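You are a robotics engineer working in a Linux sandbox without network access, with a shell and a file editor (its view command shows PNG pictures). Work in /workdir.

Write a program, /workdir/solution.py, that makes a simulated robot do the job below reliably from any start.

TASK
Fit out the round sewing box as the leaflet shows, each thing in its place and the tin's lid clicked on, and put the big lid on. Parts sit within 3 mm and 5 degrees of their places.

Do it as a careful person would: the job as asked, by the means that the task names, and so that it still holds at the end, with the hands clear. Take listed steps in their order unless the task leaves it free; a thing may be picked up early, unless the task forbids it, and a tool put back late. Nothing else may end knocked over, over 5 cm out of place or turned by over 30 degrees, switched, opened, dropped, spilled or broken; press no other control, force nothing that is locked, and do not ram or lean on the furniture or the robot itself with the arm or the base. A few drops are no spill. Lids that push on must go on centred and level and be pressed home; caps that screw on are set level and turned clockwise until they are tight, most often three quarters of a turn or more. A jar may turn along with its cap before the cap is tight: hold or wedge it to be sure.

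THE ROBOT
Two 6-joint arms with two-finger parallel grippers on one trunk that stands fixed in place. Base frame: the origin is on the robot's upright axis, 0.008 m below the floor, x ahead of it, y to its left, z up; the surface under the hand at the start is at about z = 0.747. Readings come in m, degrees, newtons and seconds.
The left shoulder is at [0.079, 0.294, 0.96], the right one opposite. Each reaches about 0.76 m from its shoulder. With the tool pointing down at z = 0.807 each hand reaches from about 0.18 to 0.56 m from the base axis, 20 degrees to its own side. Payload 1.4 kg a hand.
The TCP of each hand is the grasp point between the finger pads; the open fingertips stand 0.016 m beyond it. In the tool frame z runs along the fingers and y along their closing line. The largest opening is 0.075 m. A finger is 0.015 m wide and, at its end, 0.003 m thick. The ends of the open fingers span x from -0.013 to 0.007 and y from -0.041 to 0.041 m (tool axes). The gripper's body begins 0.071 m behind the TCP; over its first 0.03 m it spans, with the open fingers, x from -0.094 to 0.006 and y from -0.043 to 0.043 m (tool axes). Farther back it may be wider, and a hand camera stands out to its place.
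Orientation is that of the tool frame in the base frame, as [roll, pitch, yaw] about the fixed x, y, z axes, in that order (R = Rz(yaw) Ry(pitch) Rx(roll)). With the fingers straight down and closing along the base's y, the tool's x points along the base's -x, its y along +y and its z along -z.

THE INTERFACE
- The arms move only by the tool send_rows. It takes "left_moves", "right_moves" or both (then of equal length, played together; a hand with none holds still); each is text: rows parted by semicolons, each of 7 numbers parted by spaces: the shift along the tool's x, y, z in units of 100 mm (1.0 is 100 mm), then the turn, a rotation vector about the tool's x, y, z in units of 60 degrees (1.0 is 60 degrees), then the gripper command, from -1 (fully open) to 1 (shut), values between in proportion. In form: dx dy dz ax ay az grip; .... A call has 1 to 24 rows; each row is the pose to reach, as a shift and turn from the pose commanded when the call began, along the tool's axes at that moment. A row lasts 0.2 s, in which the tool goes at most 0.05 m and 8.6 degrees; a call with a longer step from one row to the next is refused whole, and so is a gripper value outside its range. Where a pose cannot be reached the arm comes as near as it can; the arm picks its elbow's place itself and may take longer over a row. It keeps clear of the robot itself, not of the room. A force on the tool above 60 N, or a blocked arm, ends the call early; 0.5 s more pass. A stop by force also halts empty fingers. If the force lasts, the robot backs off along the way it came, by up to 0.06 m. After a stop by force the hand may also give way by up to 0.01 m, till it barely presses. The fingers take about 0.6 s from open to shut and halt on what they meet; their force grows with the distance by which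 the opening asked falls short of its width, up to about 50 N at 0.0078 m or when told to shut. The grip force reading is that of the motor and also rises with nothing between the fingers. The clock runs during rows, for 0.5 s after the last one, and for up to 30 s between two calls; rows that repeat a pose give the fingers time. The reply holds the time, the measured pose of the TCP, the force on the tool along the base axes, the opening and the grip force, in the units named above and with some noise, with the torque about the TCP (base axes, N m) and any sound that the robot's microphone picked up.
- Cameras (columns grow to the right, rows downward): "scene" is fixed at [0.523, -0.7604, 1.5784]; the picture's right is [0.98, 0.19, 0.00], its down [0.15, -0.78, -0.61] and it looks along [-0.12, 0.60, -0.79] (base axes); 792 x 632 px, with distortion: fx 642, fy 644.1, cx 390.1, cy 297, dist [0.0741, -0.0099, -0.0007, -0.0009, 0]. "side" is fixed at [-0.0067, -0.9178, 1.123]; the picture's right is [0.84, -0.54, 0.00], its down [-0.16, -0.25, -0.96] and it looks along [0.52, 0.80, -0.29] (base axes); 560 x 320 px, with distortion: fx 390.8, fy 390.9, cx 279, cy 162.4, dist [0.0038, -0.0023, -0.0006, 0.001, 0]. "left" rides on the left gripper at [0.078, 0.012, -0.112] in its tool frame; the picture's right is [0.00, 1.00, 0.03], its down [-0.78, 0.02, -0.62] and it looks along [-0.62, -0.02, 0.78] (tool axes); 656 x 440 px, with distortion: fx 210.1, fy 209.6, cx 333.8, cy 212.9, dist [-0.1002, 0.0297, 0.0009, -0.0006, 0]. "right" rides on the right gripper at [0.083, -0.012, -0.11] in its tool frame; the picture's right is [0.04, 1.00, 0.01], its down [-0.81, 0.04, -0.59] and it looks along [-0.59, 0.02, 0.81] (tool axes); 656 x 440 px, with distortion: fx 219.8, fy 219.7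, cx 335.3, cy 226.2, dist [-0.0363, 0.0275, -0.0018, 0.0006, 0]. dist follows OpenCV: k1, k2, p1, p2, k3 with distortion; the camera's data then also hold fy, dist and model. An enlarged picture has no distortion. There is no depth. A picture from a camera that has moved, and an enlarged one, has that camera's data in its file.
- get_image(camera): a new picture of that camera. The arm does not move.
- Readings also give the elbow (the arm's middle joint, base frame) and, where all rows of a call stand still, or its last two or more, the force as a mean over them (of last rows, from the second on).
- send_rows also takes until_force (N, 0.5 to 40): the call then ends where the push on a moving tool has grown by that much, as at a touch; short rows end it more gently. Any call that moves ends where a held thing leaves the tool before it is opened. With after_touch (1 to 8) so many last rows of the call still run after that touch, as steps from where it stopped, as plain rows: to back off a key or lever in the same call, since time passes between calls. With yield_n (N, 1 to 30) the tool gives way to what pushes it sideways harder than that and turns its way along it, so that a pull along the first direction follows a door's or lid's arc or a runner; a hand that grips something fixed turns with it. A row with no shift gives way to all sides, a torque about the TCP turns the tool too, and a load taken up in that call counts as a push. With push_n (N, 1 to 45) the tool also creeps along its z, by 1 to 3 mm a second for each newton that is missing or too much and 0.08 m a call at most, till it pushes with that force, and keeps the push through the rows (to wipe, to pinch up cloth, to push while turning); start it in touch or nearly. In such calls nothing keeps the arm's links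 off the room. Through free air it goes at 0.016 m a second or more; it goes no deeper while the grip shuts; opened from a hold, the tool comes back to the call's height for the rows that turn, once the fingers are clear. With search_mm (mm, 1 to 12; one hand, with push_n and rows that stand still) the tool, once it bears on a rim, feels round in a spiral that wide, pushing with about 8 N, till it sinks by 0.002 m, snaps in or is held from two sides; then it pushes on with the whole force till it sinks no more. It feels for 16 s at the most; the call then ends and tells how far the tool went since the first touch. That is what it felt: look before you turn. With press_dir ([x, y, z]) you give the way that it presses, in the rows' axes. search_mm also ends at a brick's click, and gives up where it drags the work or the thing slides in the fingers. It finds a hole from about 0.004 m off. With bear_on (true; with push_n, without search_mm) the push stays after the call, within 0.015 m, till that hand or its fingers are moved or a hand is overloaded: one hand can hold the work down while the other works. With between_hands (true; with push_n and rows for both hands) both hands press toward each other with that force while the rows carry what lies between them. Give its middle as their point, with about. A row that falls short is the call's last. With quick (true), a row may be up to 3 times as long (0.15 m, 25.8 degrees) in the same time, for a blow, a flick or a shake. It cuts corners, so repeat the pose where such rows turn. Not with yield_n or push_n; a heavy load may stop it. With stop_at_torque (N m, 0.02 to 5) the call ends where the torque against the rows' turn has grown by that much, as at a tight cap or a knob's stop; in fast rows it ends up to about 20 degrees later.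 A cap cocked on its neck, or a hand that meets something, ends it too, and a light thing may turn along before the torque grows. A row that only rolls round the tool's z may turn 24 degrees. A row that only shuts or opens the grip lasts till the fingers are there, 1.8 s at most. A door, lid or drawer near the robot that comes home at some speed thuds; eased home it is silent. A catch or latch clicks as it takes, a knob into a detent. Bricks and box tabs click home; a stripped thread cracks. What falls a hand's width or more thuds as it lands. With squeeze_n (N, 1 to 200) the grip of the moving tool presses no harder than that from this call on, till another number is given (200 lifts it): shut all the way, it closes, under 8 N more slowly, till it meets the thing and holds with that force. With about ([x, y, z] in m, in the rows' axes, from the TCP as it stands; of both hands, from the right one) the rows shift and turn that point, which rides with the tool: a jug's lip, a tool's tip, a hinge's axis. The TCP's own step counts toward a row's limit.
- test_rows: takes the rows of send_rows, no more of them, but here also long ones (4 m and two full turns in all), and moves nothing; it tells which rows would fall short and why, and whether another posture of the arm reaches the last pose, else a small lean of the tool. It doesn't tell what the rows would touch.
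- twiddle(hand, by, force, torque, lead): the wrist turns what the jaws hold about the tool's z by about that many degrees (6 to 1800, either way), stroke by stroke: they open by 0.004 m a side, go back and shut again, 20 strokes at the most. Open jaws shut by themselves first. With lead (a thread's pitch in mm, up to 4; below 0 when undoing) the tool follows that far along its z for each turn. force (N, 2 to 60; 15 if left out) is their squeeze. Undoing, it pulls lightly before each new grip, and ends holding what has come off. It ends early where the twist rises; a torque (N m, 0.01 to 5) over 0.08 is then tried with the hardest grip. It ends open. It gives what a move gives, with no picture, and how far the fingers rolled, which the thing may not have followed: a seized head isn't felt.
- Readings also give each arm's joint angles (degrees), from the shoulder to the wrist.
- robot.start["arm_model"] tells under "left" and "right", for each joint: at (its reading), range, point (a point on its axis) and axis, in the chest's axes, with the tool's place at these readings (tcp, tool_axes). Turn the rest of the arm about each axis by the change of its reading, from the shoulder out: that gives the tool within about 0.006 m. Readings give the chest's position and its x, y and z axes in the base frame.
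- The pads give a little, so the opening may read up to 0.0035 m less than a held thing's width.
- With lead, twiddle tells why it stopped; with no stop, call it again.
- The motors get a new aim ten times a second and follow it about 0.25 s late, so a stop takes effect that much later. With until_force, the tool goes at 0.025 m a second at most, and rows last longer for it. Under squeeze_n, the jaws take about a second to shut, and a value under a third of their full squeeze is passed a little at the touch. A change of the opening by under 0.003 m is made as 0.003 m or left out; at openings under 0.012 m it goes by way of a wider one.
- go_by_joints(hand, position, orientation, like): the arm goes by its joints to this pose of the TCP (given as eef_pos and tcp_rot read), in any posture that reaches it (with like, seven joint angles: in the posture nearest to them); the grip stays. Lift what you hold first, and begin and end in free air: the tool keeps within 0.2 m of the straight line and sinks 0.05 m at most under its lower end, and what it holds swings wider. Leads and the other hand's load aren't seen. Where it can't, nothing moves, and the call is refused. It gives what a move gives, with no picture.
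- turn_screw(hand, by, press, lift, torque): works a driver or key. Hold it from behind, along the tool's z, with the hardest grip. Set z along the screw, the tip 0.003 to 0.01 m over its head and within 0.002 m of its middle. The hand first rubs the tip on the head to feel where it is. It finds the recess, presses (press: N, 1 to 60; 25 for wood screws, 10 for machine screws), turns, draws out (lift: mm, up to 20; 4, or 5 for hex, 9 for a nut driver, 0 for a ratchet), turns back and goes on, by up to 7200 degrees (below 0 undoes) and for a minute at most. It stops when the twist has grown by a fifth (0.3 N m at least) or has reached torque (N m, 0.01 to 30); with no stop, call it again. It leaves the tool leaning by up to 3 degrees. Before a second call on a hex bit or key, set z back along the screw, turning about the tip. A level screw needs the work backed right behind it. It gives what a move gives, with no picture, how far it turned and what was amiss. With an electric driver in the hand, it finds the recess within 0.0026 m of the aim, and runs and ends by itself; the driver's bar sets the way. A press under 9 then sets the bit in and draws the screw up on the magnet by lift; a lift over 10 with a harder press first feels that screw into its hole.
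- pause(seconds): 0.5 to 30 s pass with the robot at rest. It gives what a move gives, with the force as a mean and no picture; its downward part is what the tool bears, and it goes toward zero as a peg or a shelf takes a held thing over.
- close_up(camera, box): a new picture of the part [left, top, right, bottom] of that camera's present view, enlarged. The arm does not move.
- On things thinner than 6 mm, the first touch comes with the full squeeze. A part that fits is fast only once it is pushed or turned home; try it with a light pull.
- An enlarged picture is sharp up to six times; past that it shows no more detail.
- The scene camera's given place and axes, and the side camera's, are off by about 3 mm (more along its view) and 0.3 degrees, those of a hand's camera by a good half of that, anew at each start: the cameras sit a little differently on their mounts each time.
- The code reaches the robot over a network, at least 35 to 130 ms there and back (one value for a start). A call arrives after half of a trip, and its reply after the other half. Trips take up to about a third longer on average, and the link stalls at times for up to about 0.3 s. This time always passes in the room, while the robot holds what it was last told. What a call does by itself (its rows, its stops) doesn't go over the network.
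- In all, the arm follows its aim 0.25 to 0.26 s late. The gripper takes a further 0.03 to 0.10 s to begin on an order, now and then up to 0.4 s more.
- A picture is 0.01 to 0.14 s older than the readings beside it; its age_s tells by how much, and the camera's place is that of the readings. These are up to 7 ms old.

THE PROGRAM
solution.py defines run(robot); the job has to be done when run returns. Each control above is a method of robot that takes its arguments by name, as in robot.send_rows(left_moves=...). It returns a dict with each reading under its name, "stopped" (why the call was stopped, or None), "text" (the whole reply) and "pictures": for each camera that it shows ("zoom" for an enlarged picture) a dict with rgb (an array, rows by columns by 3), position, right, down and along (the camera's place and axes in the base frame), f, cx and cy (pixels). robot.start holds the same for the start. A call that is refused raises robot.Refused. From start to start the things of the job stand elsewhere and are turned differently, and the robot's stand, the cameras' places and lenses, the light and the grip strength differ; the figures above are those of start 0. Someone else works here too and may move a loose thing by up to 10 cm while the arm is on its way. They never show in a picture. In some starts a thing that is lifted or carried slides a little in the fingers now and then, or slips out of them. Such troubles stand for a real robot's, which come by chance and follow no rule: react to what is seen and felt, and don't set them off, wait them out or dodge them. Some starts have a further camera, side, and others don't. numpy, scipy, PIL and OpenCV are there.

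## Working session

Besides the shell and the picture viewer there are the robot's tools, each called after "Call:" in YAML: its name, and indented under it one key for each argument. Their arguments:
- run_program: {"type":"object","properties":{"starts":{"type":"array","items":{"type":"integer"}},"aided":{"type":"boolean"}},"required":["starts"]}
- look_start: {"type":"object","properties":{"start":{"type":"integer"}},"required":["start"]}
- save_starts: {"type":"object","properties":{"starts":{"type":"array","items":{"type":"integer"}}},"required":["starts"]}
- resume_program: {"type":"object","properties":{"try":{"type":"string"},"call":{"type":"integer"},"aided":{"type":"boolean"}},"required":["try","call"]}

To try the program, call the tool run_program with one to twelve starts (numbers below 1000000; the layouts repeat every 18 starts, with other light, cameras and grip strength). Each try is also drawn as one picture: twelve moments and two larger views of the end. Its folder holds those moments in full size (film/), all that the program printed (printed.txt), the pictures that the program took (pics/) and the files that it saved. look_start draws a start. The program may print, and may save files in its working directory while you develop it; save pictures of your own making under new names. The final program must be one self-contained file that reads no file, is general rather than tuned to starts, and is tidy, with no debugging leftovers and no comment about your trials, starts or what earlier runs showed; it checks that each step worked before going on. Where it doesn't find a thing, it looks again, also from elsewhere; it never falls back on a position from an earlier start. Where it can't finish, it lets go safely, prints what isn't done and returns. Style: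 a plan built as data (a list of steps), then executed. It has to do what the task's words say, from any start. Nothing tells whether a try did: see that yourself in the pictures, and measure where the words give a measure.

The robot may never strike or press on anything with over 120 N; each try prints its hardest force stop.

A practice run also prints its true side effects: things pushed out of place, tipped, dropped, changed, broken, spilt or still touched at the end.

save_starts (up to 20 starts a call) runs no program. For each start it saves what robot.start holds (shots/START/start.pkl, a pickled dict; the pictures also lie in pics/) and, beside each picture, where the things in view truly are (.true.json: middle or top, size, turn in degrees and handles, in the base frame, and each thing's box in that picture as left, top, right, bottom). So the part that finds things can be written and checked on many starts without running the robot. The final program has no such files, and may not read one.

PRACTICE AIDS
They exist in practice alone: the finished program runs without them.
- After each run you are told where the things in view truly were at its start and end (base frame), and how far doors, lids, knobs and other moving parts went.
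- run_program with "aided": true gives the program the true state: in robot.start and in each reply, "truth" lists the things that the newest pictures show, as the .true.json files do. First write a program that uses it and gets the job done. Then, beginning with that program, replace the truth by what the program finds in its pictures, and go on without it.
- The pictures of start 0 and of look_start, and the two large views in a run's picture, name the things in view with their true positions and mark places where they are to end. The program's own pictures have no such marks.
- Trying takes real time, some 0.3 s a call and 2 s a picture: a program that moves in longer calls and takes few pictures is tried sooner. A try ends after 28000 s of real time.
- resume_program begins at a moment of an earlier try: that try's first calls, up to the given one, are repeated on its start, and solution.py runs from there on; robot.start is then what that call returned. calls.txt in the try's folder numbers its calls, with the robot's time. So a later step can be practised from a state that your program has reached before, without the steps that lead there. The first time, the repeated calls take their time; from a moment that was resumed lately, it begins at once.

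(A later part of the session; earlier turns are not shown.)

```bash
cd /workdir && cat src/g_bench.py
```

```text
# ---------------------------------------------------------------- what is where

SURE, LIKELY = 0.58, 0.4
CARRY = 80 * MM
SQUARE = np.array(list(itertools.product((-1, 1), (-1, 1), (0, 0.2))))


class Bench:
    """What is known of the work: the box, the leaflet and the parts, all as the scene camera places them."""

    def __init__(self, robot):
        self.hands = [Hand(robot, side) for side in ("left", "right")]
        self.scene = Camera(robot, "scene")
        self.things = [new_thing(name) for name in (*COLOURS, "thimble")]
        self.board = self.box = self.leaflet = self.first_look = None

    @property
    def level(self):
        return self.board.frame[2, 3]

    def named(self, name):
        return [thing for thing in self.things if thing.name == name]

    def obstacles(self, *but):
        bodies = [self.box, self.leaflet, self.board, Body(TRUNK, np.eye(4)), *self.things]
        return [body for body in bodies if body and body.frame is not None and body not in but]

    def screens(self, *but):
        """All that can stand in a camera's way."""
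        return self.obstacles(*but) + [body for hand in self.hands for body in hand.bodies()]

    def on_board(self, places, margin=0.0):
        local = apply(inverse(self.board.frame), places)[:, :2]
        return np.all((local > BOARD[0] + margin) & (local < BOARD[1] - margin), 1)

    def in_box(self, body):
        return body.frame is not None and norm((body.middle - self.box.middle)[:2]) < BOX.radius

    def ground(self, body):
        """The height of the box's floor, the board or the table under the body."""
        if self.in_box(body):
            return self.level + FLOOR * MM
        return self.level - (0 if self.on_board(body.middle[None])[0] else BOARD_THICKNESS)

    def other(self, hand):
        return self.hands[1 - self.hands.index(hand)]

    def clear(self):
        for hand in self.hands:
            hand.park()

    def employ(self, hand):
        """Make room for this hand and, the first time, find out where it and its fingers truly are."""
        self.other(hand).park()
        if hand.error.sightings:
            return
        for number, (back, height, tilt) in enumerate(((0.08, 0.2, 15), (0.1, 0.13, 5), (0.02, 0.12, 30))):
            hand.travel(self.vantage(hand, self.box.frame[:3, 3], back, height, tilt))
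            if number == 0:
                fingers = Body(finger_edges(hand.width), hand.frame)
                found = fit([hand.shoot(round_about(fingers, 0.01))], fingers, [], leeway(2, 2, 0.2, 0.2))
                if found.score > LIKELY:
                    hand.fingers = inverse(hand.frame) @ found.frame
            self.orient(hand)
        if not hand.error.sightings:
            raise Setback(f"the {hand.side} hand's camera doesn't find the box")

    def vantage(self, hand, point, back, height, tilt, turned=0):
        """A frame that the hand can reach, about that far short of the point and that high over it."""
        way = (point - hand.chain.base)[:2]
        bearing = np.arctan2(way[1], way[0])
        for reach in np.arange(max(norm(way) - back, 0.27), 0.25, -0.02):
            place = [*(hand.chain.base + reach * heading(bearing))[:2], point[2] + height]
            frame = pose(place, tool_axes(bearing + turned * DEG, tilt * DEG))
            if hand.slack(frame) > 12:
                break
        return frame

    def orient(self, hand, points=None):
        """Learn from the box in the hand's picture where the hand truly is. Returns that picture, after one
        enlarged to the points, and whether they showed enough of the box for fine work."""
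        views = [hand.shoot()] if points is None else [hand.shoot(points), hand.shoot()]
        before = hand.frame
        found = fit(views[::-1], self.box, self.screens(self.box), hand.doubt(), before[:3, 3])
        if found.score < 0.65 and found.seen > 200:
            found = max(found, fit(views[::-1], self.box, self.screens(self.box), leeway(5, 5, 2, 2), before[:3, 3]),
                        key=lambda found: found.score)
        if found.score < 0.5 or found.seen < 60:
            return views, False
        hand.learn(self.box.frame @ inverse(found.frame) @ before, 4 * found.doubt)
        for view in views:
            view.frame = hand.frame @ inverse(before) @ view.frame
        return views, found.seen > 250

    def follow_box(self, *things):
        """See where the loose box has slid to. Returns the pictures, from cameras at rest, that show it."""
        points = np.vstack([round_about(body, 0.01) for body in (self.box, *things)])
        views = [camera.shoot(points) for camera in (self.scene, *(h for h in self.hands if h.post == "looking on"))]
        screens = self.screens(self.box)
        found = fit(views, self.box, screens, leeway(1, 0, 0, 0.5), searching=False)
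        for shift in (4, 20):
            if found.score < 0.7:
                wider = fit(views, self.box, screens, leeway(shift, 0, 0, shift / 2))
                found = wider if wider.score > found.score + 0.05 else found
        if found.score < 0.5 and found.seen > 60:
            anew = self.scan_box(self.scene.shoot(), self.box.frame, 0.15, screens)
            found = anew if anew.score > 0.65 and anew.seen > 100 else found
        if found.score > 0.5 and norm(twist_between(self.box.frame, found.frame) * np.repeat([1, 0.07], 3)) * found.seen > 0.06:
            motion = found.frame @ inverse(self.box.frame)
            held = [hand.load for hand in self.hands]
            for body in [thing for thing in self.things if self.in_box(thing) and thing not in held] + [self.box]:
                body.frame = motion @ body.frame
        return views if found.score > 0.5 else []

    def scan_box(self, view, guess, within, screens):
        rests = [guess @ upright((0, 0, 0), yaw * DEG) for yaw in (0, -15, 15)]
        frames = scan(view, BOX, None, rests, lambda places: norm((places - guess[:3, 3])[:, :2]) < within, 6)
        return max((fit([view], Body(BOX, frame), screens, leeway(4, 0 if self.box else 4, 0, 5))
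                    for frame in frames + [guess]), key=lambda found: found.score)

    def find_box(self):
        """Find the box, and set the scene camera so that the box stands level."""
        for level in (0.755, 0.735, 0.775):
            rough = self.scan_box(self.scene.shoot(), upright((0.45, 0, level)), 0.45, []).frame
            near = self.scene.shoot(round_about(Body(BOX, rough), 0.01))
            found = max((fit([near], Body(BOX, rough @ upright((0, 0, 0), yaw * DEG)), [], leeway(4, 4, 0.3, 3))
                         for yaw in (0, -10, 10)), key=lambda found: found.score)
            if found.score > SURE:
                self.box = Body(BOX, upright(found.frame[:3, 3], yaw_of(found.frame)))
                self.board = Body(STANDS, self.box.frame)
                self.scene.correction = self.box.frame @ inverse(found.frame) @ self.scene.correction
                return
        raise Impasse("the box isn't to be seen")

    def find_leaflet(self, view):
        rests = [pose(UP * (self.level - 8 * MM), turn(UP * (yaw_of(self.box.frame) + yaw * DEG)) @ LEAFLET_LEAN)
                 for yaw in range(-30, 31, 3)]
        behind = apply(self.box.frame, [0.35, 0, 0])
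        guesses = scan(view, LEAFLET, None, rests, lambda places: norm((places - behind)[:, :2]) < 0.3, 4, 4)
        fits = [fit([view], Body(LEAFLET, frame), self.screens(), leeway(6, 3, 0.5, 2)) for frame in guesses]
        for found in sorted(fits, key=lambda found: found.score):
            if found.score > 0.7 and found.seen > 60:
                self.leaflet = Body(LEAFLET, found.frame)

    def read_leaflet(self):
        """The reels' names in the order of the pegs, from the tops of the reels in the leaflet's drawings."""
        tints = {}
        ring = heading(np.arange(12) * np.pi / 6)[:, ::-1] * 3.5 * MM
        for camera in self.leaflet_viewpoints():
            if self.leaflet is None:
                self.find_leaflet(camera.shoot())
            for first in (0, 3) if self.leaflet else ():
                view = camera.shoot(round_about(self.leaflet, 0.01))
                found = fit([view], self.leaflet, self.screens(self.leaflet), leeway(4, 4, 0.7, 1))
                spots = apply(found.frame, LEAFLET_REELS[first:first + 3, None] + ring)
                points = spots.reshape(-1, 3)
                if (found.score < SURE or not view.holds(view.project(points), 4).all()
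                        or any(body.may_hide(self.leaflet, view.eye) and body.hides(points, view.eye, 1.5 * MM).any()
                               for body in self.screens(self.leaflet))):
                    continue
                paper = apply(found.frame, LEAFLET_REELS[first + 1] + np.vstack([ring * k for k in range(6, 12)]))
                view = camera.shoot(paper)
                tones = view.read(view.tones, view.project(paper))
                white = np.median(tones[tones.sum(1) >= np.percentile(tones.sum(1), 70)], 0)
                tints[first] = (np.median(view.read(view.tones, view.project(spots)), 1) - white) @ CHROMA
            if len(tints) == 2:
                names, mismatch = by_hue(np.vstack([tints[0], tints[3]]), list(REEL_HUES))
                if mismatch < 25:
                    return names
        raise Impasse("the leaflet can't be read")

    def leaflet_viewpoints(self):
        yield self.scene
        for hand in self.hands:
            self.employ(hand)
            for turned in (40, -40):
                hand.travel(self.vantage(hand, apply(self.box.frame, [0.25, 0, 0]), 0.25, 0.25, 45, turned))
                yield hand

    def allowed(self, thing, anywhere):
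        """A test of where the thing's middle may be: on the bare board, or anywhere near that is free."""
        bodies = self.obstacles(thing, self.leaflet, self.board)

        def test(places):
            free = self.on_board(places, -0.2 if anywhere else -0.01)
            for body in () if anywhere and thing.kind.large else bodies:
                feet = places[free] * [1, 1, 0] + UP * (self.level + (19 if anywhere else 3) * MM)
                free[free] &= body.distance(feet, 0.01) > (-3 if anywhere else 2) * MM
            return free
        return test

    def perch(self, view, thing, frame, screens):
        """Fit a thing that may lie on others: higher than it seems from the scene camera, and aslant."""
        body = Body(thing.shape, frame)
        ray = unit(self.scene.model.eye - body.middle)
        lean = 4 if thing.kind.large else 8
        twists = np.vstack([leeway(2, 2, lean, lean), np.r_[ray * 15 * MM, 0, 0, 0]])
        raised = Body(thing.shape, shifted(frame, ray * 10 * MM))
        return fit([view], raised, screens, twists, raised.middle)

    def candidates(self, view, thing, lean, anywhere, screens):
        """Fits of the thing, tipped by about the lean, where the picture looks most like it."""
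        rests, large = thing.rests(lean, self.level), thing.kind.large
        for frame in scan(view, thing.shape, thing.colour, rests, self.allowed(thing, anywhere), 3, 6 if large else 3):
            body = Body(thing.shape, frame)
            ray = view.eye - body.middle
            body.frame = shifted(frame, ray * anywhere * (self.ground(body) - self.level) / ray[2])
            yield fit([view], body, screens, leeway(2, 1, 0, 1.5 if large else 4 * (lean > 0)), body.middle)
            if anywhere:
                yield self.perch(view, thing, body.frame, screens)

    def is_possible(self, body, others):
        """Whether the body keeps out of the ground and of the others."""
        core = body.middle + 0.6 * (apply(body.frame, body.shape.skin) - body.middle)
        return body.lowest > self.ground(body) - 5 * MM and all((other.distance(core, MM) < 0).mean() < 0.15
                                                                for other in others)

    def suspicion(self, thing, body):
        """How much speaks against a lost thing lying like this body: that it is tipped, far from where
        it went missing, or that the place looked like that from the start."""
        views, screens = self.first_look
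        before = max(belief(view, thing, fit([view], body, screens, leeway(1.5, 1, 1, 1), body.middle), screens)
                     for view in views)
        far = norm((body.middle - thing.last_seen)[:2]) > 0.15
        return max(before - LIKELY, 0) + 0.04 * far + 0.03 * np.searchsorted([0.1, 20], tilt_of(body.frame) / DEG)

    def spot(self, views, thing, wary):
        """Search the pictures for the thing and note where it is, if they show it for sure. While wary,
        it takes more to believe that it is anywhere but upright on the board."""
        screens, best = self.screens(thing), SURE
        for lean, anywhere in [(0, False), *((lean, True) for lean in (0, *thing.kind.leans))]:
            if best > 0.72 or (anywhere and thing.last_seen is None and (wary or best > SURE)):
                break
            for view in views:
                for found in self.candidates(view, thing, lean, anywhere, screens):
                    body = Body(thing.shape, found.frame)
                    worth = belief(view, thing, found, screens)
                    worth -= 0.1 * sum(norm(body.middle - place) < 15 * MM for place in thing.ruled_out)
                    if worth > best and anywhere and thing.last_seen is not None:
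                        worth -= self.suspicion(thing, body) + 0.04 * wary
                    tints = tints_of(view, body, screens)
                    if worth > best and len(tints) and self.is_possible(body, self.obstacles(thing, self.board)):
                        best, thing.frame, thing.tint = worth, found.frame, np.median(tints, 0)
                        thing.frame = min(thing.frames_alike(), key=tilt_of)

    def tiles(self, xs=(0.025,)):
        """Enlarged pictures of the board, in rows at these distances ahead of the box."""
        return [self.scene.shoot(apply(self.board.frame, 0.155 * SQUARE + [x, y, 0]))
                for x in xs for y in (-0.29, -0.08, 0.13, 0.31)]

    def viewpoints(self):
        """Sets of pictures from one place after another: of where things went missing, and of the whole board."""
        self.clear()
        lost = [np.r_[thing.last_seen[:2], self.level] for thing in self.missing() if thing.last_seen is not None]
        if lost:
            self.follow_box()
            yield [self.scene.shoot(place + 0.13 * SQUARE) for place in lost]
        yield self.tiles()
        yield self.tiles((-0.1, 0.15))
        places = apply(self.board.frame, [(x, y, 0) for y in (0.3, 0.15, 0, -0.15, -0.3) for x in (-0.03, 0.17)])
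        for place, tilt in [(place, tilt) for place in lost for tilt in (-25, 10)] + [(place, -10) for place in places]:
            hand = min(self.hands, key=lambda hand: norm(place - hand.chain.base))
            self.employ(hand)
            hand.travel(self.vantage(hand, place, 0.0, 0.14, tilt))
            yield self.orient(hand)[0]

    def missing(self):
        return [thing for thing in self.things if thing.frame is None]

    def find_missing(self, *first_looks):
        """Look for all that isn't accounted for, and tell the reels among it apart by their hues."""
        reels = {thing.name: thing for thing in self.missing() if thing.name in REEL_HUES}
        looks = ((wary, views) for wary in (True, False) for views in itertools.chain(first_looks, self.viewpoints()))
        while self.missing():
            wary, views = next(looks, (False, None))
            if views is None:
                raise Impasse("not found: " + ", ".join(thing.name for thing in self.missing()))
            for thing in self.missing():
                self.spot(views, thing, wary)
        if reels:
            tints, frames = zip(*((reel.tint, reel.frame) for reel in reels.values()))
            for name, frame in zip(by_hue(tints, list(reels))[0], frames):
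                reels[name].frame = frame

    def survey(self):
        self.clear()
        self.find_box()
        views = self.tiles()
        self.find_missing(views)
        self.first_look = views, [Body(body.shape, body.frame) for body in self.screens()]
        for hand in self.hands[::-1]:
            self.employ(hand)

    def review(self, hand, target):
        """Make sure that the loose things round the hand are still where they were."""
        near = [thing for thing in self.things if thing.frame is not None and not thing.fitted
                and thing is not hand.load and norm(thing.middle - hand.frame[:3, 3]) < 0.24]
        views = self.orient(hand, round_about(target, 0.04))[0]
        views.append(self.scene.shoot(np.vstack([round_about(thing, 0.03) for thing in (target, *near)])))
        changed = [thing.name for thing in near if not self.confirm(views, thing)]
        if changed:
            raise Setback("no longer where it was: " + ", ".join(changed))

    def confirm(self, views, thing):
        """Whether the thing is where it was, as far as the pictures show; its frame is brought up to date."""
        screens, shown = self.screens(thing), False
        for view in views:
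            found = fit([view], thing, screens, thing.leeway(2.5, 1), thing.middle)
            if found.seen < 0.5 * len(thing.outline(view.eye)):
                continue
            if thing.last_seen is not None and found.score < 0.8 and view is not views[-1]:
                perched = self.perch(view, thing, thing.frame, screens)
                found = perched if perched.score > max(found.score + 0.1, SURE) else found
            shown = True
            if belief(view, thing, found, screens) > LIKELY:
                change, thing.frame = twist_between(thing.frame, found.frame), found.frame
                return norm(change[:3]) < 12 * MM and norm(change[3:5]) < 10 * DEG
        if shown:
            thing.lose(looked=True)
        return not shown

    def sight(self, hand, thing, twists, least=LIKELY):
        """Measure from close by where a thing stands against the hand."""
        found = fit([hand.shoot(round_about(thing, 0.02))], thing, self.screens(thing), twists, thing.middle)
        if found.score < least and found.seen > 20:
            thing.lose(looked=True)
            raise Setback(f"the {thing.name} isn't where it was")
        thing.frame = found.frame

    def inspect(self, hand, thing):
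        """Measure where a thing has come to rest, with the hands out of the way if they hide it."""
        for hidden in (False, True):
            if hidden:
                self.clear()
            views = self.follow_box(thing)
            if not hidden:
                (close, _), exact = self.orient(hand, round_about(thing, 0.025))
                views = [close] + views if exact or not views else views
            if views:
                found = refit(views, thing, self.screens(thing), thing.leeway(1.5, 1 if exact else 0.5, 0.7, 0.5))
                if found.score > 0.5 and found.seen > 35:
                    thing.frame = found.frame
                    return
        thing.lose()

    def watch(self, hand):
        """Measure how the hand holds its load, and where both are against the box."""
        thing = hand.load
        afar = self.follow_box(thing)
        (close, _), exact = self.orient(hand, round_about(thing, 0.025))
        rough = afar and not exact and self.in_box(thing)
        views = [close] if not thing.kind.large else afar if rough else [close] + afar
        axes = hand.frame[:3, :3].T
        turns = [1.5 * axes[1], 0.4 * np.cross(axes[1], thing.frame[:3, 2]), 0.4 * thing.frame[:3, 2] * (not thing.kind.round)]
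        twists = block_diag(axes * np.array([[1], [0.5], [1]]) * MM, np.array(turns) * DEG)
        found = refit(views, thing, self.screens(thing), twists, apply(hand.frame, PINCH))
        if found.score > LIKELY and found.seen > 30:
            thing.frame, hand.hold = found.frame, inverse(hand.frame) @ found.frame
        if rough and not thing.kind.large:
            found = fit(afar, thing, self.screens(thing), hand.doubt(), hand.frame[:3, 3], searching=False)
            if found.score > 0.7 and found.seen > 30:
                hand.learn(found.frame @ inverse(hand.hold), 4 * found.doubt)
```

```bash
cd /workdir && cat src/i_job.py; cat dev/hook.py dev/drop.py
```

```text
# ---------------------------------------------------------------- handling

def ends_of(thing):
    """The points of a thing's foot that have to meet their places."""
    return np.outer([0] if thing.kind.round else [-1, 1], [thing.shape.radius, 0, 0])


def miss_of(thing, target):
    """How far a thing's foot is off the target sideways, and how high over it."""
    ends = apply(thing.frame, ends_of(thing))
    places = apply(target, ends_of(thing))
    misses = min(ends - places, ends - places[::-1], key=lambda apart: norm(apart).sum())
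    return norm(misses[:, :2]).max(), misses[:, 2].max()


def is_seated(thing, seat):
    if thing.frame is None:
        return False
    aside, over = miss_of(thing, seat)
    return aside < 3 * MM and over < 4 * MM and tilt_of(thing.frame) < (1.5 if thing.kind is KINDS["big lid"] else 5) * DEG


def aloft(bench, tool):
    """The tool's frame, raised so that the empty fingers pass over everything."""
    return shifted(tool, UP * max(bench.level + CARRY + 0.02 - tool[2, 3], 0.0))


def pick(bench, thing, move):
    hand = move.hand

    def over(height):
        return shifted(thing.frame @ move.grasp, UP * height)

    bench.employ(hand)
    hand.opening = opening_for(thing, PICK_GAP)
    clear = round_about(thing, 0.025)[:, 2].max() - over(0)[2, 3]
    hand.travel(aloft(bench, over(clear + 0.01)))
    bench.review(hand, thing)
    hand.settle(over(clear), 2 * MM)
    bench.sight(hand, thing, thing.leeway(3, 1.5))
    hand.settle(over(clear - 4 * MM), 1.5 * MM)
    hand.settle(over(4 * MM), 2 * MM)
    bench.sight(hand, thing, thing.leeway(2, 1))
    hand.settle(over(0), 1.1 * MM)
    hand.shut(thing.kind.squeeze)
    if not hand.holds(thing):
        hand.open(opening_for(thing, PICK_GAP))
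        raise Setback(f"the fingers didn't get hold of the {thing.name}")
    bench.sight(hand, thing, thing.leeway(1.2, 1.2), 0)
    hand.load, hand.hold = thing, inverse(hand.frame) @ thing.frame
    thing.fitted, thing.last_seen = False, None


def lift(bench, hand):
    """Lift the load clear of everything, and out from under the robot's own platform if need be."""
    thing, outward = hand.load, 0.0
    while Body(TRUNK, np.eye(4)).distance(round_about(thing, 0.0) + [outward, 0, 0.06]).min() < 0.015:
        outward += 0.005
    if outward:
        hand.glide(shifted(hand.frame, UP * 0.01), 0.008)
        hand.glide(shifted(hand.frame, [outward, 0, 0]), 0.012)
    hand.glide(carried(bench, hand, thing.frame), 0.015)


def carried(bench, hand, frame):
    """The tool's frame that holds the load over that frame, high enough to pass over everything."""
    thing = hand.load
    height = bench.level + CARRY + 0.01 * thing.kind.large - Body(thing.shape, frame).lowest
    return shifted(frame, UP * height) @ inverse(hand.hold)


def carry(bench, move):
    hand, thing = move.hand, move.hand.load
    lift(bench, hand)
    hand.travel(carried(bench, hand, move.target))
    if thing.kind.large and bench.in_box(thing):
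        bench.other(hand).look_on(bench.box.frame[:3, 3])
        bench.orient(bench.other(hand), round_about(bench.box, 0.01))
    bench.watch(hand)
    if not move.gate:
        bench.review(hand, thing)
    slide = twist_between(move.grasp, inverse(hand.hold))
    if norm(slide[:3]) > 3 * MM or norm(slide[3:]) > 4 * DEG:
        opening = opening_for(thing, RELEASE_GAP)
        if best_stance(bench, hand, thing, move.target, inverse(hand.hold), opening, move.cost + 8, SPINS[:1])[1] is None:
            raise Setback(f"the {thing.name} has slid too far in the fingers")
    if miss_of(thing, move.target)[0] > 6 * MM:
        hand.settle(carried(bench, hand, move.target), 3 * MM)
        bench.watch(hand)


def line_up(bench, move, nudge):
    """Bring the load close over its target, as the cameras measure it."""
    hand, thing = move.hand, move.hand.load
    within, shift = (1 if move.gate else 2.5) * MM, nudge + UP * (move.gate + 5) * MM
    for _ in range(4):
        hand.settle(shifted(move.target, shift) @ inverse(hand.hold), 0.9 * within, apply(hand.hold, ends_of(thing)))
        bench.watch(hand)
        aside, over = miss_of(thing, shifted(move.target, shift))
        if aside < within and abs(over) < 2 * within:
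            return


def lower(bench, move, nudge):
    """Lower the load to its target till it is there or something holds it up; whether it is there."""
    hand, thing, clicks = move.hand, move.hand.load, move.hand.clicks
    for number, height in enumerate([*np.arange(move.gate - 1, 0, -5), -3]):
        aim = shifted(move.target, nudge + UP * height * MM)
        hand.glide(aim @ inverse(hand.hold), 3 * MM)
        if thing.kind.large and number in (1, 3) and height > 0:
            bench.watch(hand)
        if miss_of(thing, aim)[1] > 6.5 * MM:
            break
        hand.steer(aim @ inverse(hand.hold), 0.25, level=True)
    bench.watch(hand)
    thing.clicked = hand.clicks > clicks
    return thing.clicked or miss_of(thing, move.target)[1] < (max(3.5, move.gate / 4) if move.gate else 8) * MM


def let_go(bench, hand):
    thing, hand.load = hand.load, None
    if thing:
        hand.open(opening_for(thing, RELEASE_GAP))
        hand.glide(shifted(hand.frame, UP * 0.03), 0.008)
    hand.glide(aloft(bench, hand.frame))


def put_down(bench, move):
    thing = move.hand.load
    carry(bench, move)
    for attempt in range(6):
        nudge = heading(2.4 * attempt) * 0.6 * MM * np.sqrt(max(attempt - 1, 0))
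        line_up(bench, move, nudge)
        if lower(bench, move, nudge):
            break
    else:
        raise Setback(f"the {thing.name} doesn't go down")
    rest = shifted(move.base.frame @ move.rest, (thing.frame - move.target)[:3, 3] * [1, 1, 0])
    let_go(bench, move.hand)
    thing.frame = rest
    bench.inspect(move.hand, thing)


def free_hand(bench, hand):
    """Set down what the hand holds on a free spot, and rise clear of the work."""
    for _ in range(3):
        try:
            if hand.load:
                spots = free_spots(bench, hand.load, [hand], 10)
                move = best_release(bench, hand, hand.load, inverse(hand.hold), spots)
                if move.hand:
                    put_down(bench, move)
            elif not hand.post:
                let_go(bench, hand)
            return
        except Setback as setback:
            print(f"Freeing the {hand.side} hand: {setback}")


def seat_thing(bench, thing, base, seat):
    """Make one move toward the seat; whether the thing sits there now."""
    if not is_seated(thing, base.frame @ seat):
        move = next_move(bench, thing, base, seat)
        pick(bench, thing, move)
        put_down(bench, move)
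    thing.fitted = is_seated(thing, base.frame @ seat)
    return thing.fitted


def press_home(bench, thing, base, seat):
    """Press on the middle of a seated lid with the fingertips; whether it has clicked."""
    if not seat_thing(bench, thing, base, seat) or thing.clicked:
        return thing.fitted
    options = []
    for hand, tilt in itertools.product(bench.hands, TILTS):
        grasp = pose(UP * thing.shape.height, tool_axes(0, tilt * DEG)) @ pose([-3 * MM, 0, -16.5 * MM])
        cost, spin = best_stance(bench, hand, thing, thing.frame, grasp, 0.016)
        if spin is not None:
            options.append((cost + (tilt / 30) ** 2 + 0.5 * bool(hand.post), hand, thing.frame @ spin @ grasp))
    if not options:
        raise Impasse(f"neither hand can press on the {thing.name}")
    _, hand, tool = min(options, key=lambda option: option[0])
    bench.employ(hand)
    hand.opening = 0.016
    hand.travel(aloft(bench, tool))
    hand.settle(shifted(tool, UP * 0.012), 2 * MM)
    bench.orient(hand)
    clicks = hand.clicks
    hand.settle(shifted(tool, UP * 2 * MM), 1 * MM)
    for depth in np.arange(5, 90, 5) * MM:
        if hand.clicks > clicks or hand.force[2] > 50:
            break
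        hand.glide(shifted(tool, -UP * depth), 3 * MM)
        hand.steer(tool, 0.4, level=True)
    let_go(bench, hand)
    thing.clicked = hand.clicks > clicks
    bench.inspect(hand, thing)
    return thing.clicked and is_seated(thing, base.frame @ seat)


# ---------------------------------------------------------------- the plan

@dataclass
class Step:
    title: str
    action: object
    thing: Thing
    base: Body
    seat: np.ndarray


def make_plan(bench, reel_order):
    def on_floor(at, yaw=0):
        return upright(np.array([*at, FLOOR]) * MM, yaw * DEG)

    box, tin = bench.box, bench.named("tin")[0]
    rows = [("cream divider into its guides", seat_thing, "cream divider", 0, box, on_floor((0, 0), 90)),
            ("teal divider across it", seat_thing, "teal divider", 0, box, on_floor((0, 0))),
            *[(f"{name} onto its peg", seat_thing, name, 0, box, on_floor(at)) for name, at in zip(reel_order, PEGS)],
            *[(f"thimble {k + 1} onto its stub", seat_thing, "thimble", k, box, on_floor(at))
              for k, at in enumerate(STUBS)],
            ("pincushion into its ring", seat_thing, "pincushion", 0, box, on_floor(CUSHION_RING)),
            ("tin into its ring", seat_thing, "tin", 0, box, on_floor(TIN_RING)),
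            ("tin's lid onto the tin", seat_thing, "tin lid", 0, tin, pose(UP * 20 * MM)),
            ("tin's lid clicked on", press_home, "tin lid", 0, tin, pose(UP * 20 * MM)),
            ("big lid onto the box", seat_thing, "big lid", 0, box, pose(UP * 40 * MM))]
    return [Step(title, action, bench.named(name)[k], base, seat) for title, action, name, k, base, seat in rows]


def execute(bench, step):
    for _ in range(12):
        try:
            bench.find_missing()
            if step.action(bench, step.thing, step.base, step.seat):
                return
        except Setback as setback:
            print(f"{step.title}: {setback}")
            for hand in bench.hands:
                free_hand(bench, hand)
            if any(hand.load for hand in bench.hands):
                break
    raise Impasse(f"{step.title} didn't succeed")


def withdraw(bench):
    """Leave both hands empty and out of the way."""
    for hand in bench.hands:
        free_hand(bench, hand)
        try:
            if hand.load:
                hand.glide(shifted(hand.frame, UP * (bench.ground(hand.load) - hand.load.lowest)), 5 * MM)
                let_go(bench, hand)
            hand.park()
        except Setback as setback:
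            print(f"Withdrawing: {setback}")


def run(robot):
    bench, plan = Bench(robot), None
    try:
        bench.survey()
        plan = make_plan(bench, bench.read_leaflet())
        while plan:
            execute(bench, plan[0])
            plan.pop(0)
        print("The box is fitted out and closed.")
    except (Impasse, Setback, robot.Refused) as reason:
        print(f"Stopped: {reason}")
        print("Not done: " + ("; ".join(step.title for step in plan) if plan else "everything"))
    if bench.board:
        withdraw(bench)


# ======== development hook (not part of the final program)
import pickle,sys,time,traceback
_LOG=[];_FITS=[];_ST={'pic':0,'truth':[],'t':0,'call':0}
def _say(*a): _LOG.append('c%d t%.0f '%(_ST['call'],_ST['t'])+' '.join(str(x) for x in a))
def _r(v,n=1): return '['+' '.join('%.*f'%(n,x) for x in np.ravel(v))+']'
_SHN={id(v):k for k,v in list(globals().items()) if isinstance(v,Shape)}
def _tag(name):
    f=globals()[name]
    def g(w): s=f(w);s.tag=(name,w);return s
    globals()[name]=g
_tag('gripper_shape');_tag('finger_edges');_tag('camera_shape')
def _sn(s): return _SHN.get(id(s)) or getattr(s,'tag',('link',s.height))
def _rel(F,B=None):
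    b=_ST['bench'].box
    if B is None and b is None: return _r(F[:3,3],3)
    L=inverse(b.frame if B is None else B)@F
    return _r(L[:3,3]/MM)+' lean'+_r(L[:2,2]/DEG)+' yaw%.1f'%(yaw_of(L)/DEG)
_TN={'big lid':'sewing box lid','tin':'button tin','tin lid':'button tin lid'}
def _true(name,F):
    T=_ST['truth'];b=[t for t in T if t['name'].startswith('round')]
    if b: _ST['tb']=upright([*b[0]['centre'][:2],b[0]['foot_top_z'][0]],yaw_of(_ST['bench'].box.frame) if _ST['bench'].box else 0)
    c=[t for t in T if t['name']==_TN.get(name,name.replace(' reel',' cotton reel'))]
    if not c or 'tb' not in _ST: return ''
    t=min(c,key=lambda t:norm(F[:3,3]-t['centre']))
    return 'TRUE'+_r(apply(inverse(_ST['tb']),[*t['centre'][:2],t['foot_top_z'][0]])/MM,0)+' tilt %s'%t['tilt']
_View_init=View.__init__
def _vi(self,picture,*a,**k):
    _View_init(self,picture,*a,**k);self.meta={q:v for q,v in picture.items() if q!='rgb'}
View.__init__=_vi
_fit=fit
def fit(views,body,others,twists,pivot=None,searching=True):
    f=_fit(views,body,others,twists,pivot,searching);fr=sys._getframe(1);who=fr.f_code.co_name
    if who=='<genexpr>': who='find_'
    if who in('refit','orient','perch'): who={'r':'m'}.get(who[0],who[0])+':'+fr.f_back.f_code.co_name
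    who={'candidates':'spot','p:candidates':'spot P','confirm':'review','p:confirm':'review P'}.get(who,who)
    name=getattr(body,'name',None) or str(_sn(body.shape))
    if not who.startswith('find_'):
        if body.shape is BOX: txt='corr '+_r(twist_between(pose(pivot if pivot is not None else (0,0,0)),body.frame@inverse(f.frame)@pose(pivot if pivot is not None else (0,0,0)))/np.repeat([MM,DEG],3))
        else: txt=_rel(f.frame)+' d'+_r((f.frame[:3,3]-body.frame[:3,3])/MM)+' '+_true(name,f.frame)
        _say('F%d'%len(_FITS),who,name,'%.2f/%d'%(f.score,f.seen),txt)
        _FITS.append(dict(who=who,name=name,views=[(v.meta,v.frame.copy(),v.cast) for v in views],shape=_sn(body.shape),guess=body.frame,frame=f.frame,score=f.score,
            others=[(_sn(o.shape),o.frame.astype('f')) for o in others],twists=twists,pivot=pivot,searching=searching))
    return f
class _Spy:
    def __init__(s,r): s.r=r;s.start=r.start;s.Refused=r.Refused
    def __getattr__(s,n):
        def call(**k):
            r=getattr(s.r,n)(**k);_ST['call']+=1;_ST['t']=r.get('time',_ST['t'])
            if r.get('truth'): _ST['truth']=r['truth']
            for p in r.get('pictures',{}).values():
                _ST['pic']+=1;p['id']=_ST['pic'];p['cam']=k.get('camera');_PICS[p['id']]=cv2.imencode('.jpg',p['rgb'],[1,94,cv2.IMWRITE_JPEG_SAMPLING_FACTOR,cv2.IMWRITE_JPEG_SAMPLING_FACTOR_444])[1]
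            if n=='send_rows':
                _ST['reply']=r;x=[l for l in r['text'].split('\n') if not l.startswith(('time','left_','right_','chest','left joints','right joints'))]
                if x: _say('TEXT',x,{q:v for q,v in r.items() if 'sound' in q})
            return r
        return call
_PICS={}
_play=Hand.play
def _pl(self,commands,**o):
    r=_play(self,commands,**o);R=_ST['reply'];f=sys._getframe(1);n=[]
    while len(n)<2:
        if f.f_code.co_name not in('follow','glide'): n.append(f.f_code.co_name)
        f=f.f_back
    _say('M',self.side[0],'<'.join(n),'lag',_r(twist_between(commands[-1],self.reading)[:3]/MM),'F',_r(R[self.side+'_ft_force'],0),'w%.1f'%(self.width/MM),'g%.0f'%R[self.side+'_grip_force'],'q3=%.0f'%(self.angles[2]/DEG),
         'load '+_rel(self.load.frame) if self.load else 'tip '+_rel(self.frame@pose([0,0,.0165])).split(' lean')[0],o or '')
    return r
Hand.play=_pl
_next=next_move
def next_move(b,t,s,*a,**k):
    m=_next(b,t,s,*a,**k);_say('PLAN',t.name,m.hand.side,'cost %.1f'%m.cost,'tilt %.0f'%np.degrees(np.arccos(min(1,-m.grasp[2,2]))),'from',_rel(t.frame),'to',_rel(m.target),m.gate);return m
_spot=Bench.spot
def _sp(self,views,thing,wary):
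    t=time.process_time();_spot(self,views,thing,wary)
    if thing.last_seen is not None or thing.frame is None: _say('SPOT',thing.name,len(views),'%.1fs'%(time.process_time()-t),None if thing.frame is None else _rel(thing.frame)+' '+_true(thing.name,thing.frame))
Bench.spot=_sp
_Bi=Bench.__init__
def _bi(self,r): _ST['bench']=self;_Bi(self,r)
Bench.__init__=_bi
_print=print
def print(*a): _say('PRINT',*a);_print(*a)
_mp=make_plan
def make_plan(b,order):
    _say('ORDER',order,[(t.name,_rel(t.frame).split(' lean')[0]) for t in b.things if t.frame is not None]);return _EDIT(_mp(b,order))
_run=run
def run(robot):
    t0=time.time()
    try: _run(_Spy(robot))
    except Exception: print(traceback.format_exc()[-900:])
    _print('calls %d pics %d sim %.0f real %.0f cpu %.0f'%(_ST['call'],_ST['pic'],_ST['t'],time.time()-t0,time.process_time()))
    open('trace.txt','w').write('\n'.join(_LOG)+'\n');pickle.dump(_FITS,open('fits.pkl','wb'))
    ids=sorted(_PICS)
    for i in range(0,len(ids),60): pickle.dump({j:_PICS[j] for j in ids[i:i+60]},open('jpg%02d.pkl'%(i//60),'wb'))

_carry=carry;_DONE=set()
def carry(bench,move):
    hand,thing=move.hand,move.hand.load
    if 'rng' not in _ST: _ST['rng']=np.random.default_rng(int(abs(bench.scene.given[0,3])*1e6))
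    R=_ST['rng']
    if move.gate and id(thing) not in _DONE and _WHICH(thing.name):
        _DONE.add(id(thing));u=_PART(R);lift(bench,hand)
        def follow(cs):
            del hand.follow
            k=int(u*len(cs));k=min(k,len(cs)-1)
            if k: hand.follow(cs[:k])
            if u<.3 and _TIP(thing):
                t=np.degrees(np.arccos(min(1,-hand.frame[2,2])));ax=hand.command[:3,1]*(1 if t>12 else -1)
                hand.follow([twisted(hand.command,np.r_[0,0,0,ax*R.uniform(35,50)*DEG])])
            _say('PRINT DROP',thing.name,'u=%.2f'%u,_rel(thing.frame))
            hand.opening=min(WIDEST,hand.width+.012)
            nxt=twisted(hand.command,np.r_[heading(R.uniform(0,6.3))*R.uniform(0,.02),R.normal(size=3)*.04])
            hand.play([nxt]*4);hand.shut(20);hand.check_load()
        hand.follow=follow
        hand.travel(carried(bench,hand,move.target))
    _carry(bench,move)
_execute=execute
def execute(bench,step):
    if step.thing not in bench.things or (step.base is not bench.box and not step.base.fitted): return
    try: _execute(bench,step);_say('PRINT OK',step.title)
    except Impasse as e:
        _say('PRINT IMPASSE',e,_true(step.thing.name,pose(step.thing.last_seen) if step.thing.frame is None else step.thing.frame));withdraw(bench)
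        bench.things=[t for t in bench.things if t.frame is not None]
def print(*a): _say('PRINT',*a)
```

```bash
cd /workdir && ls runs | tail -30 | tr '\n' ' '; du -sh runs; cat runs/0*/trace.txt | grep TEXT | sed -e 's/^c[0-9]* t[0-9]* //' -e 's/[0-9.]\+/N/g' | sort | uniq -c | sort -rn | cut -c1-420 | head -30; cat sm.sh ev.sh tr.sh; nproc; free -g
```

```text
009_start13 009_start2 009_start26 009_start3 009_start4 009_start5 009_start7 009_start9 010_start11 010_start12 010_start13 010_start15 010_start17 010_start26 010_start6 010_start9 011_start11 011_start6 012_start11 012_start6 013_start0 013_start12 013_start15 013_start17 014_start0 014_start1 014_start10 014_start12 014_start15 014_start17 1.7G	runs
     13 TEXT ['heard: snap'] {}
     11 TEXT ['left hand out of reach, approached as far as the arm can: row N (row N: joint N at its end (N is at the shoulder); short by N m and N degrees)'] {}
     10 TEXT ["left hand out of reach, approached as far as the arm can: row N (row N: the arm can't take that pose from this posture; short by N m and N degrees)"] {}
      9 TEXT ['right hand out of reach, approached as far as the arm can: row N (row N: joint N at its end (N is at the shoulder); short by N m and N degrees)'] {}
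      8 TEXT ['stopped in row N (left hand): the held thing left the tool; the commanded pose is now the measured one'] {}
      6 TEXT ["right hand out of reach, approached as far as the arm can: row N (row N: the arm can't take that pose from this posture; short by N m and N degrees)"] {}
      3 TEXT ["left hand out of reach, approached as far as the arm can: row N (row N: the arm would meet the robot's body; short by N m and N degrees)"] {}
      2 TEXT ['right hand out of reach, approached as far as the arm can: row N (row N: the arm is stretched; short by N m and N degrees)'] {}
      2 TEXT ['left hand out of reach, approached as far as the arm can: row N (row N: the arm is stretched; short by N m and N degrees)'] {}
      1 TEXT ['heard: thud'] {}
#!/bin/bash
# sm.sh RUN : events of each try
for d in /workdir/runs/$(printf %03d $1)_start*; do echo "== ${d##*/}"; grep -E "PRINT|TEXT${2:+|$2}" $d/trace.txt | grep -v "heard: snap\|fitted out" | sed -E 's/ lean\[[^]]*\]//g; s/ yaw[-0-9.]*//g; s/ t[0-9]+ / /' | cut -c1-${W:-150}; done
#!/bin/bash
# ev.sh RUN_START : compact events
d=$(printf "/workdir/runs/%03d_start%s" ${1%_*} ${1#*_}); echo "== $1"
grep -E "PRINT|TEXT|SPOT|PLAN" $d/trace.txt | grep -v "heard: \|fitted out\|slipped out\|PRINT OK" | sed -E 's/ yaw[-0-9.]*//g; s/ t[0-9]+ / /; s/ lean\[-?0.0 -?0.0\]//g; s/([0-9])\.[0-9]([] ])/\1\2/g; s/PRINT //; s/ lean/ /g; s/[a-z0-9 '"'"']+ (onto|into|across) [a-z ]+: / !/' | awk '{k=$2 $3 $NF} !(k==p && $NF=="None"){print} {p=k}' | awk -v a=${2:-0} -v b=${3:-9999} '{c=substr($1,2)+0} c>=a&&c<=b' | cut -c1-${W:-110}
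#!/bin/bash
# tr.sh RUN_START from to [grep -v pattern]
d=$(printf "/workdir/runs/%03d_start%s" ${1%_*} ${1#*_})
awk -v a=$2 -v b=$3 '{c=substr($1,2)+0} c>=a&&c<=b' $d/trace.txt | grep -v " spot \| review ${4:+\|$4}" | sed -E 's/ t[0-9]+ / /; s/m:watch [a-z ]+ /W /; s/o:measure BOX/B/; s/settle<line_up/sl/; s/ g[0-9]+ q3=[0-9]+//; s/lower<[a-z_]+/lo/; s/ (M|lag|load|tilt|corr) / /g; s/ lean/ /' | cut -c1-${W:-130}
2
               total        used        free      shared  buff/cache   available
Mem:               3           0           3           0           0           3
Swap:              0           0           0
```

```bash
cd /workdir && grep -n -A2 "out of reach" runs/014_start17/trace.txt | cut -c1-230 | head -40; grep -h -A1 "out of reach" runs/014_*/trace.txt | grep -o "short by [0-9.]* m and [0-9]* degrees\|lag \[[^]]*\]" | paste - - | head -50
```

```text
208:c46 t82 TEXT ['left hand out of reach, approached as far as the arm can: row 4 (row 4: joint 4 at its end (1 is at the shoulder); short by 0.002 m and 9.0 degrees)'] {}
209-c46 t82 M l travel<carry lag [18.9 1.0 -5.5] F [2 0 -2] w24.6 g22 q3=30 load [62.1 280.3 78.7] lean[16.3 -1.4] yaw-5.7 
210-c47 t84 M l travel<carry lag [-0.1 0.0 -0.1] F [1 0 -1] w24.6 g22 q3=30 load [62.0 280.3 78.6] lean[16.3 -1.3] yaw-5.7 
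211:c47 t84 PRINT red reel onto its peg: the left arm stopped: out of reach
212-c48 t85 M l lift<carry lag [2.1 -0.2 -2.4] F [-3 1 -2] w24.6 g22 q3=29 load [64.4 279.9 81.0] lean[15.7 -1.3] yaw-5.7 
213-c49 t87 M l travel<carry lag [-20.4 -0.5 8.9] F [4 -2 1] w24.6 g22 q3=90 load [-23.4 186.4 90.2] lean[5.1 -0.7] yaw-19.8 
--
858:c401 t452 TEXT ["left hand out of reach, approached as far as the arm can: row 1 (row 1: the arm can't take that pose from this posture; short by 0.0 m and 3.0 degrees)"] {}
859-c401 t452 M l open<pick lag [-14.2 -3.6 26.8] F [2 -2 4] w37.0 g0 q3=112 tip [-62.9 150.5 34.1] 
860-c401 t452 PRINT orange reel onto its peg: the fingers didn't get hold of the orange reel
--
938:c434 t486 TEXT ['left hand out of reach, approached as far as the arm can: row 6 (row 6: joint 4 at its end (1 is at the shoulder); short by 0.002 m and 9.0 degrees)'] {}
939-c434 t486 M l travel<carry lag [1.1 -4.9 -20.3] F [-9 4 -2] w24.1 g22 q3=49 load [-53.6 127.5 78.5] lean[26.7 -17.7] yaw0.4 
940-c435 t487 M l travel<carry lag [0.1 -0.1 0.1] F [-6 4 -2] w24.1 g22 q3=49 load [-53.5 127.4 78.6] lean[26.6 -17.6] yaw0.4 
941:c435 t487 PRINT orange reel onto its peg: the left arm stopped: out of reach
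942:c436 t488 TEXT ['left hand out of reach, approached as far as the arm can: row 1 (row 1: joint 4 at its end (1 is at the shoulder); short by 0.005 m and 0.0 degrees)'] {}
943-c436 t488 M l lift<carry lag [0.7 -0.4 -7.3] F [1 -1 -2] w24.1 g22 q3=49 load [-52.7 127.0 79.8] lean[26.5 -17.6] yaw0.3 
944-c437 t489 M l lift<carry lag [0.0 0.0 0.0] F [1 0 -1] w24.1 g22 q3=49 load [-52.7 127.0 79.8] lean[26.5 -17.6] yaw0.3 
945:c437 t489 PRINT Freeing the left hand: the left arm stopped: out of reach
946-c438 t491 M l lift<carry lag [-1.5 1.3 -1.5] F [5 -3 -2] w24.1 g22 q3=50 load [-54.1 128.3 85.6] lean[26.3 -17.3] yaw0.2 
947-c439 t493 M l travel<carry lag [-17.5 10.4 1.4] F [4 -1 0] w24.1 g22 q3=68 load [70.9 168.2 82.0] lean[4.1 -2.7] yaw10.1 
lag [0.2 -0.4 1.3]	lag [-2.5 2.0 -4.0]
lag [1.2 -0.4 0.9]	lag [-0.8 -0.8 -0.9]
lag [0.2 -0.3 -65.5]	lag [-0.7 0.2 -65.4]
lag [-0.7 0.2 -65.4]	lag [-0.5 -2.1 3.8]
lag [-2.4 0.7 0.1]	lag [-1.1 0.1 -8.7]
lag [-1.5 -0.3 -0.3]	lag [-0.1 0.0 3.8]
lag [-1.3 0.6 -4.4]	lag [-0.7 1.3 -1.3]
lag [1.1 -0.4 0.3]	lag [0.3 -0.5 0.3]
lag [-0.5 -0.5 -0.1]	lag [-1.0 -0.7 0.2]
lag [-0.7 0.2 -1.8]	lag [-1.6 0.5 -0.2]
lag [-0.2 -0.5 -0.9]	lag [1.3 0.3 -0.0]
lag [-2.7 2.0 -3.6]	lag [-0.3 -0.4 1.3]
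lag [-1.0 -1.2 -1.6]	lag [-1.5 -1.5 -1.0]
lag [-2.6 -1.5 -5.5]	lag [0.7 -0.6 3.0]
lag [-1.5 -1.2 -4.2]	lag [-0.2 0.6 1.1]
lag [-0.1 0.2 -1.3]	lag [-0.8 -0.2 -2.9]
lag [-0.5 -0.3 -0.5]	lag [-0.9 -1.5 -1.0]
lag [-1.2 1.0 -3.4]	lag [-0.5 1.8 -0.5]
lag [-0.7 0.3 -0.6]	lag [0.4 0.6 -0.6]
lag [0.3 -0.3 0.5]	lag [-1.1 -0.5 1.1]
lag [-0.1 -0.4 -3.6]	lag [-0.2 0.1 -1.9]
lag [-1.7 -2.3 -2.2]	lag [-3.3 -3.0 -1.2]
lag [0.6 0.8 1.1]	lag [-4.0 2.1 -2.0]
lag [2.6 -1.3 1.1]	lag [0.8 -0.5 1.9]
lag [-0.8 0.8 -2.6]	lag [-0.5 -1.2 -0.4]
lag [1.8 1.7 2.1]	lag [1.1 -0.2 2.1]
lag [-0.3 -0.3 -0.0]	lag [-2.2 0.4 0.8]
lag [-1.8 0.7 -1.9]	lag [-2.7 -0.2 1.1]
lag [-0.1 -0.4 -1.5]	lag [-0.5 0.9 2.8]
lag [-1.6 -0.8 -1.6]	lag [0.1 0.6 -0.6]
lag [-0.2 -0.7 -1.2]	lag [-0.3 1.0 -1.5]
lag [-0.2 -0.3 -0.3]	lag [-0.6 -0.4 0.8]
lag [-1.1 1.9 -4.1]	lag [18.9 1.0 -5.5]
lag [2.1 -0.2 -2.4]	lag [-14.2 -3.6 26.8]
lag [1.1 -4.9 -20.3]	lag [0.7 -0.4 -7.3]
lag [-1.5 1.3 -1.5]	
```

```bash
cd /workdir && for d in runs/009_* runs/010_* runs/012_*; do echo -n "${d##*/} "; grep -E "inspect tin|heard: snap|press_home<" $d/trace.txt | sed -E 's/.*heard: snap.*/SNAP/; s/.*inspect (tin lid|tin) ([0-9.]+)\/[0-9]+ \[[^ ]+ [^ ]+ ([^]]+)\].*/\1:\3/; s/.*press_home<.* F \[[^ ]+ [^ ]+ ([^]]+)\].*/\1/; s/tin lid/L/' | tr '\n' ' '; echo; done
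```

```text
009_start11 
009_start13 tin:6.7 
009_start2 tin:6.5 tin:6.5 tin:6.5 L:27.3 4 15 SNAP 23 L:26.0 
009_start26 
009_start3 tin:6.6 tin:6.5 L:26.6 SNAP 6 L:26.0 
009_start4 tin:6.8 L:27.3 9 SNAP 18 L:26.0 
009_start5 tin:6.5 tin:6.4 SNAP L:25.8 14 28 38 50 L:25.9 
009_start7 tin:6.7 L:27.2 SNAP 4 L:26.1 
009_start9 
010_start11 
010_start12 
010_start13 
010_start15 
010_start17 
010_start26 
010_start6 
010_start9 
012_start11 tin:6.2 L:27.4 5 13 16 24 SNAP 27 L:25.9 
012_start6 tin:6.3 L:27.2 7 13 16 SNAP 21 L:25.9 
```

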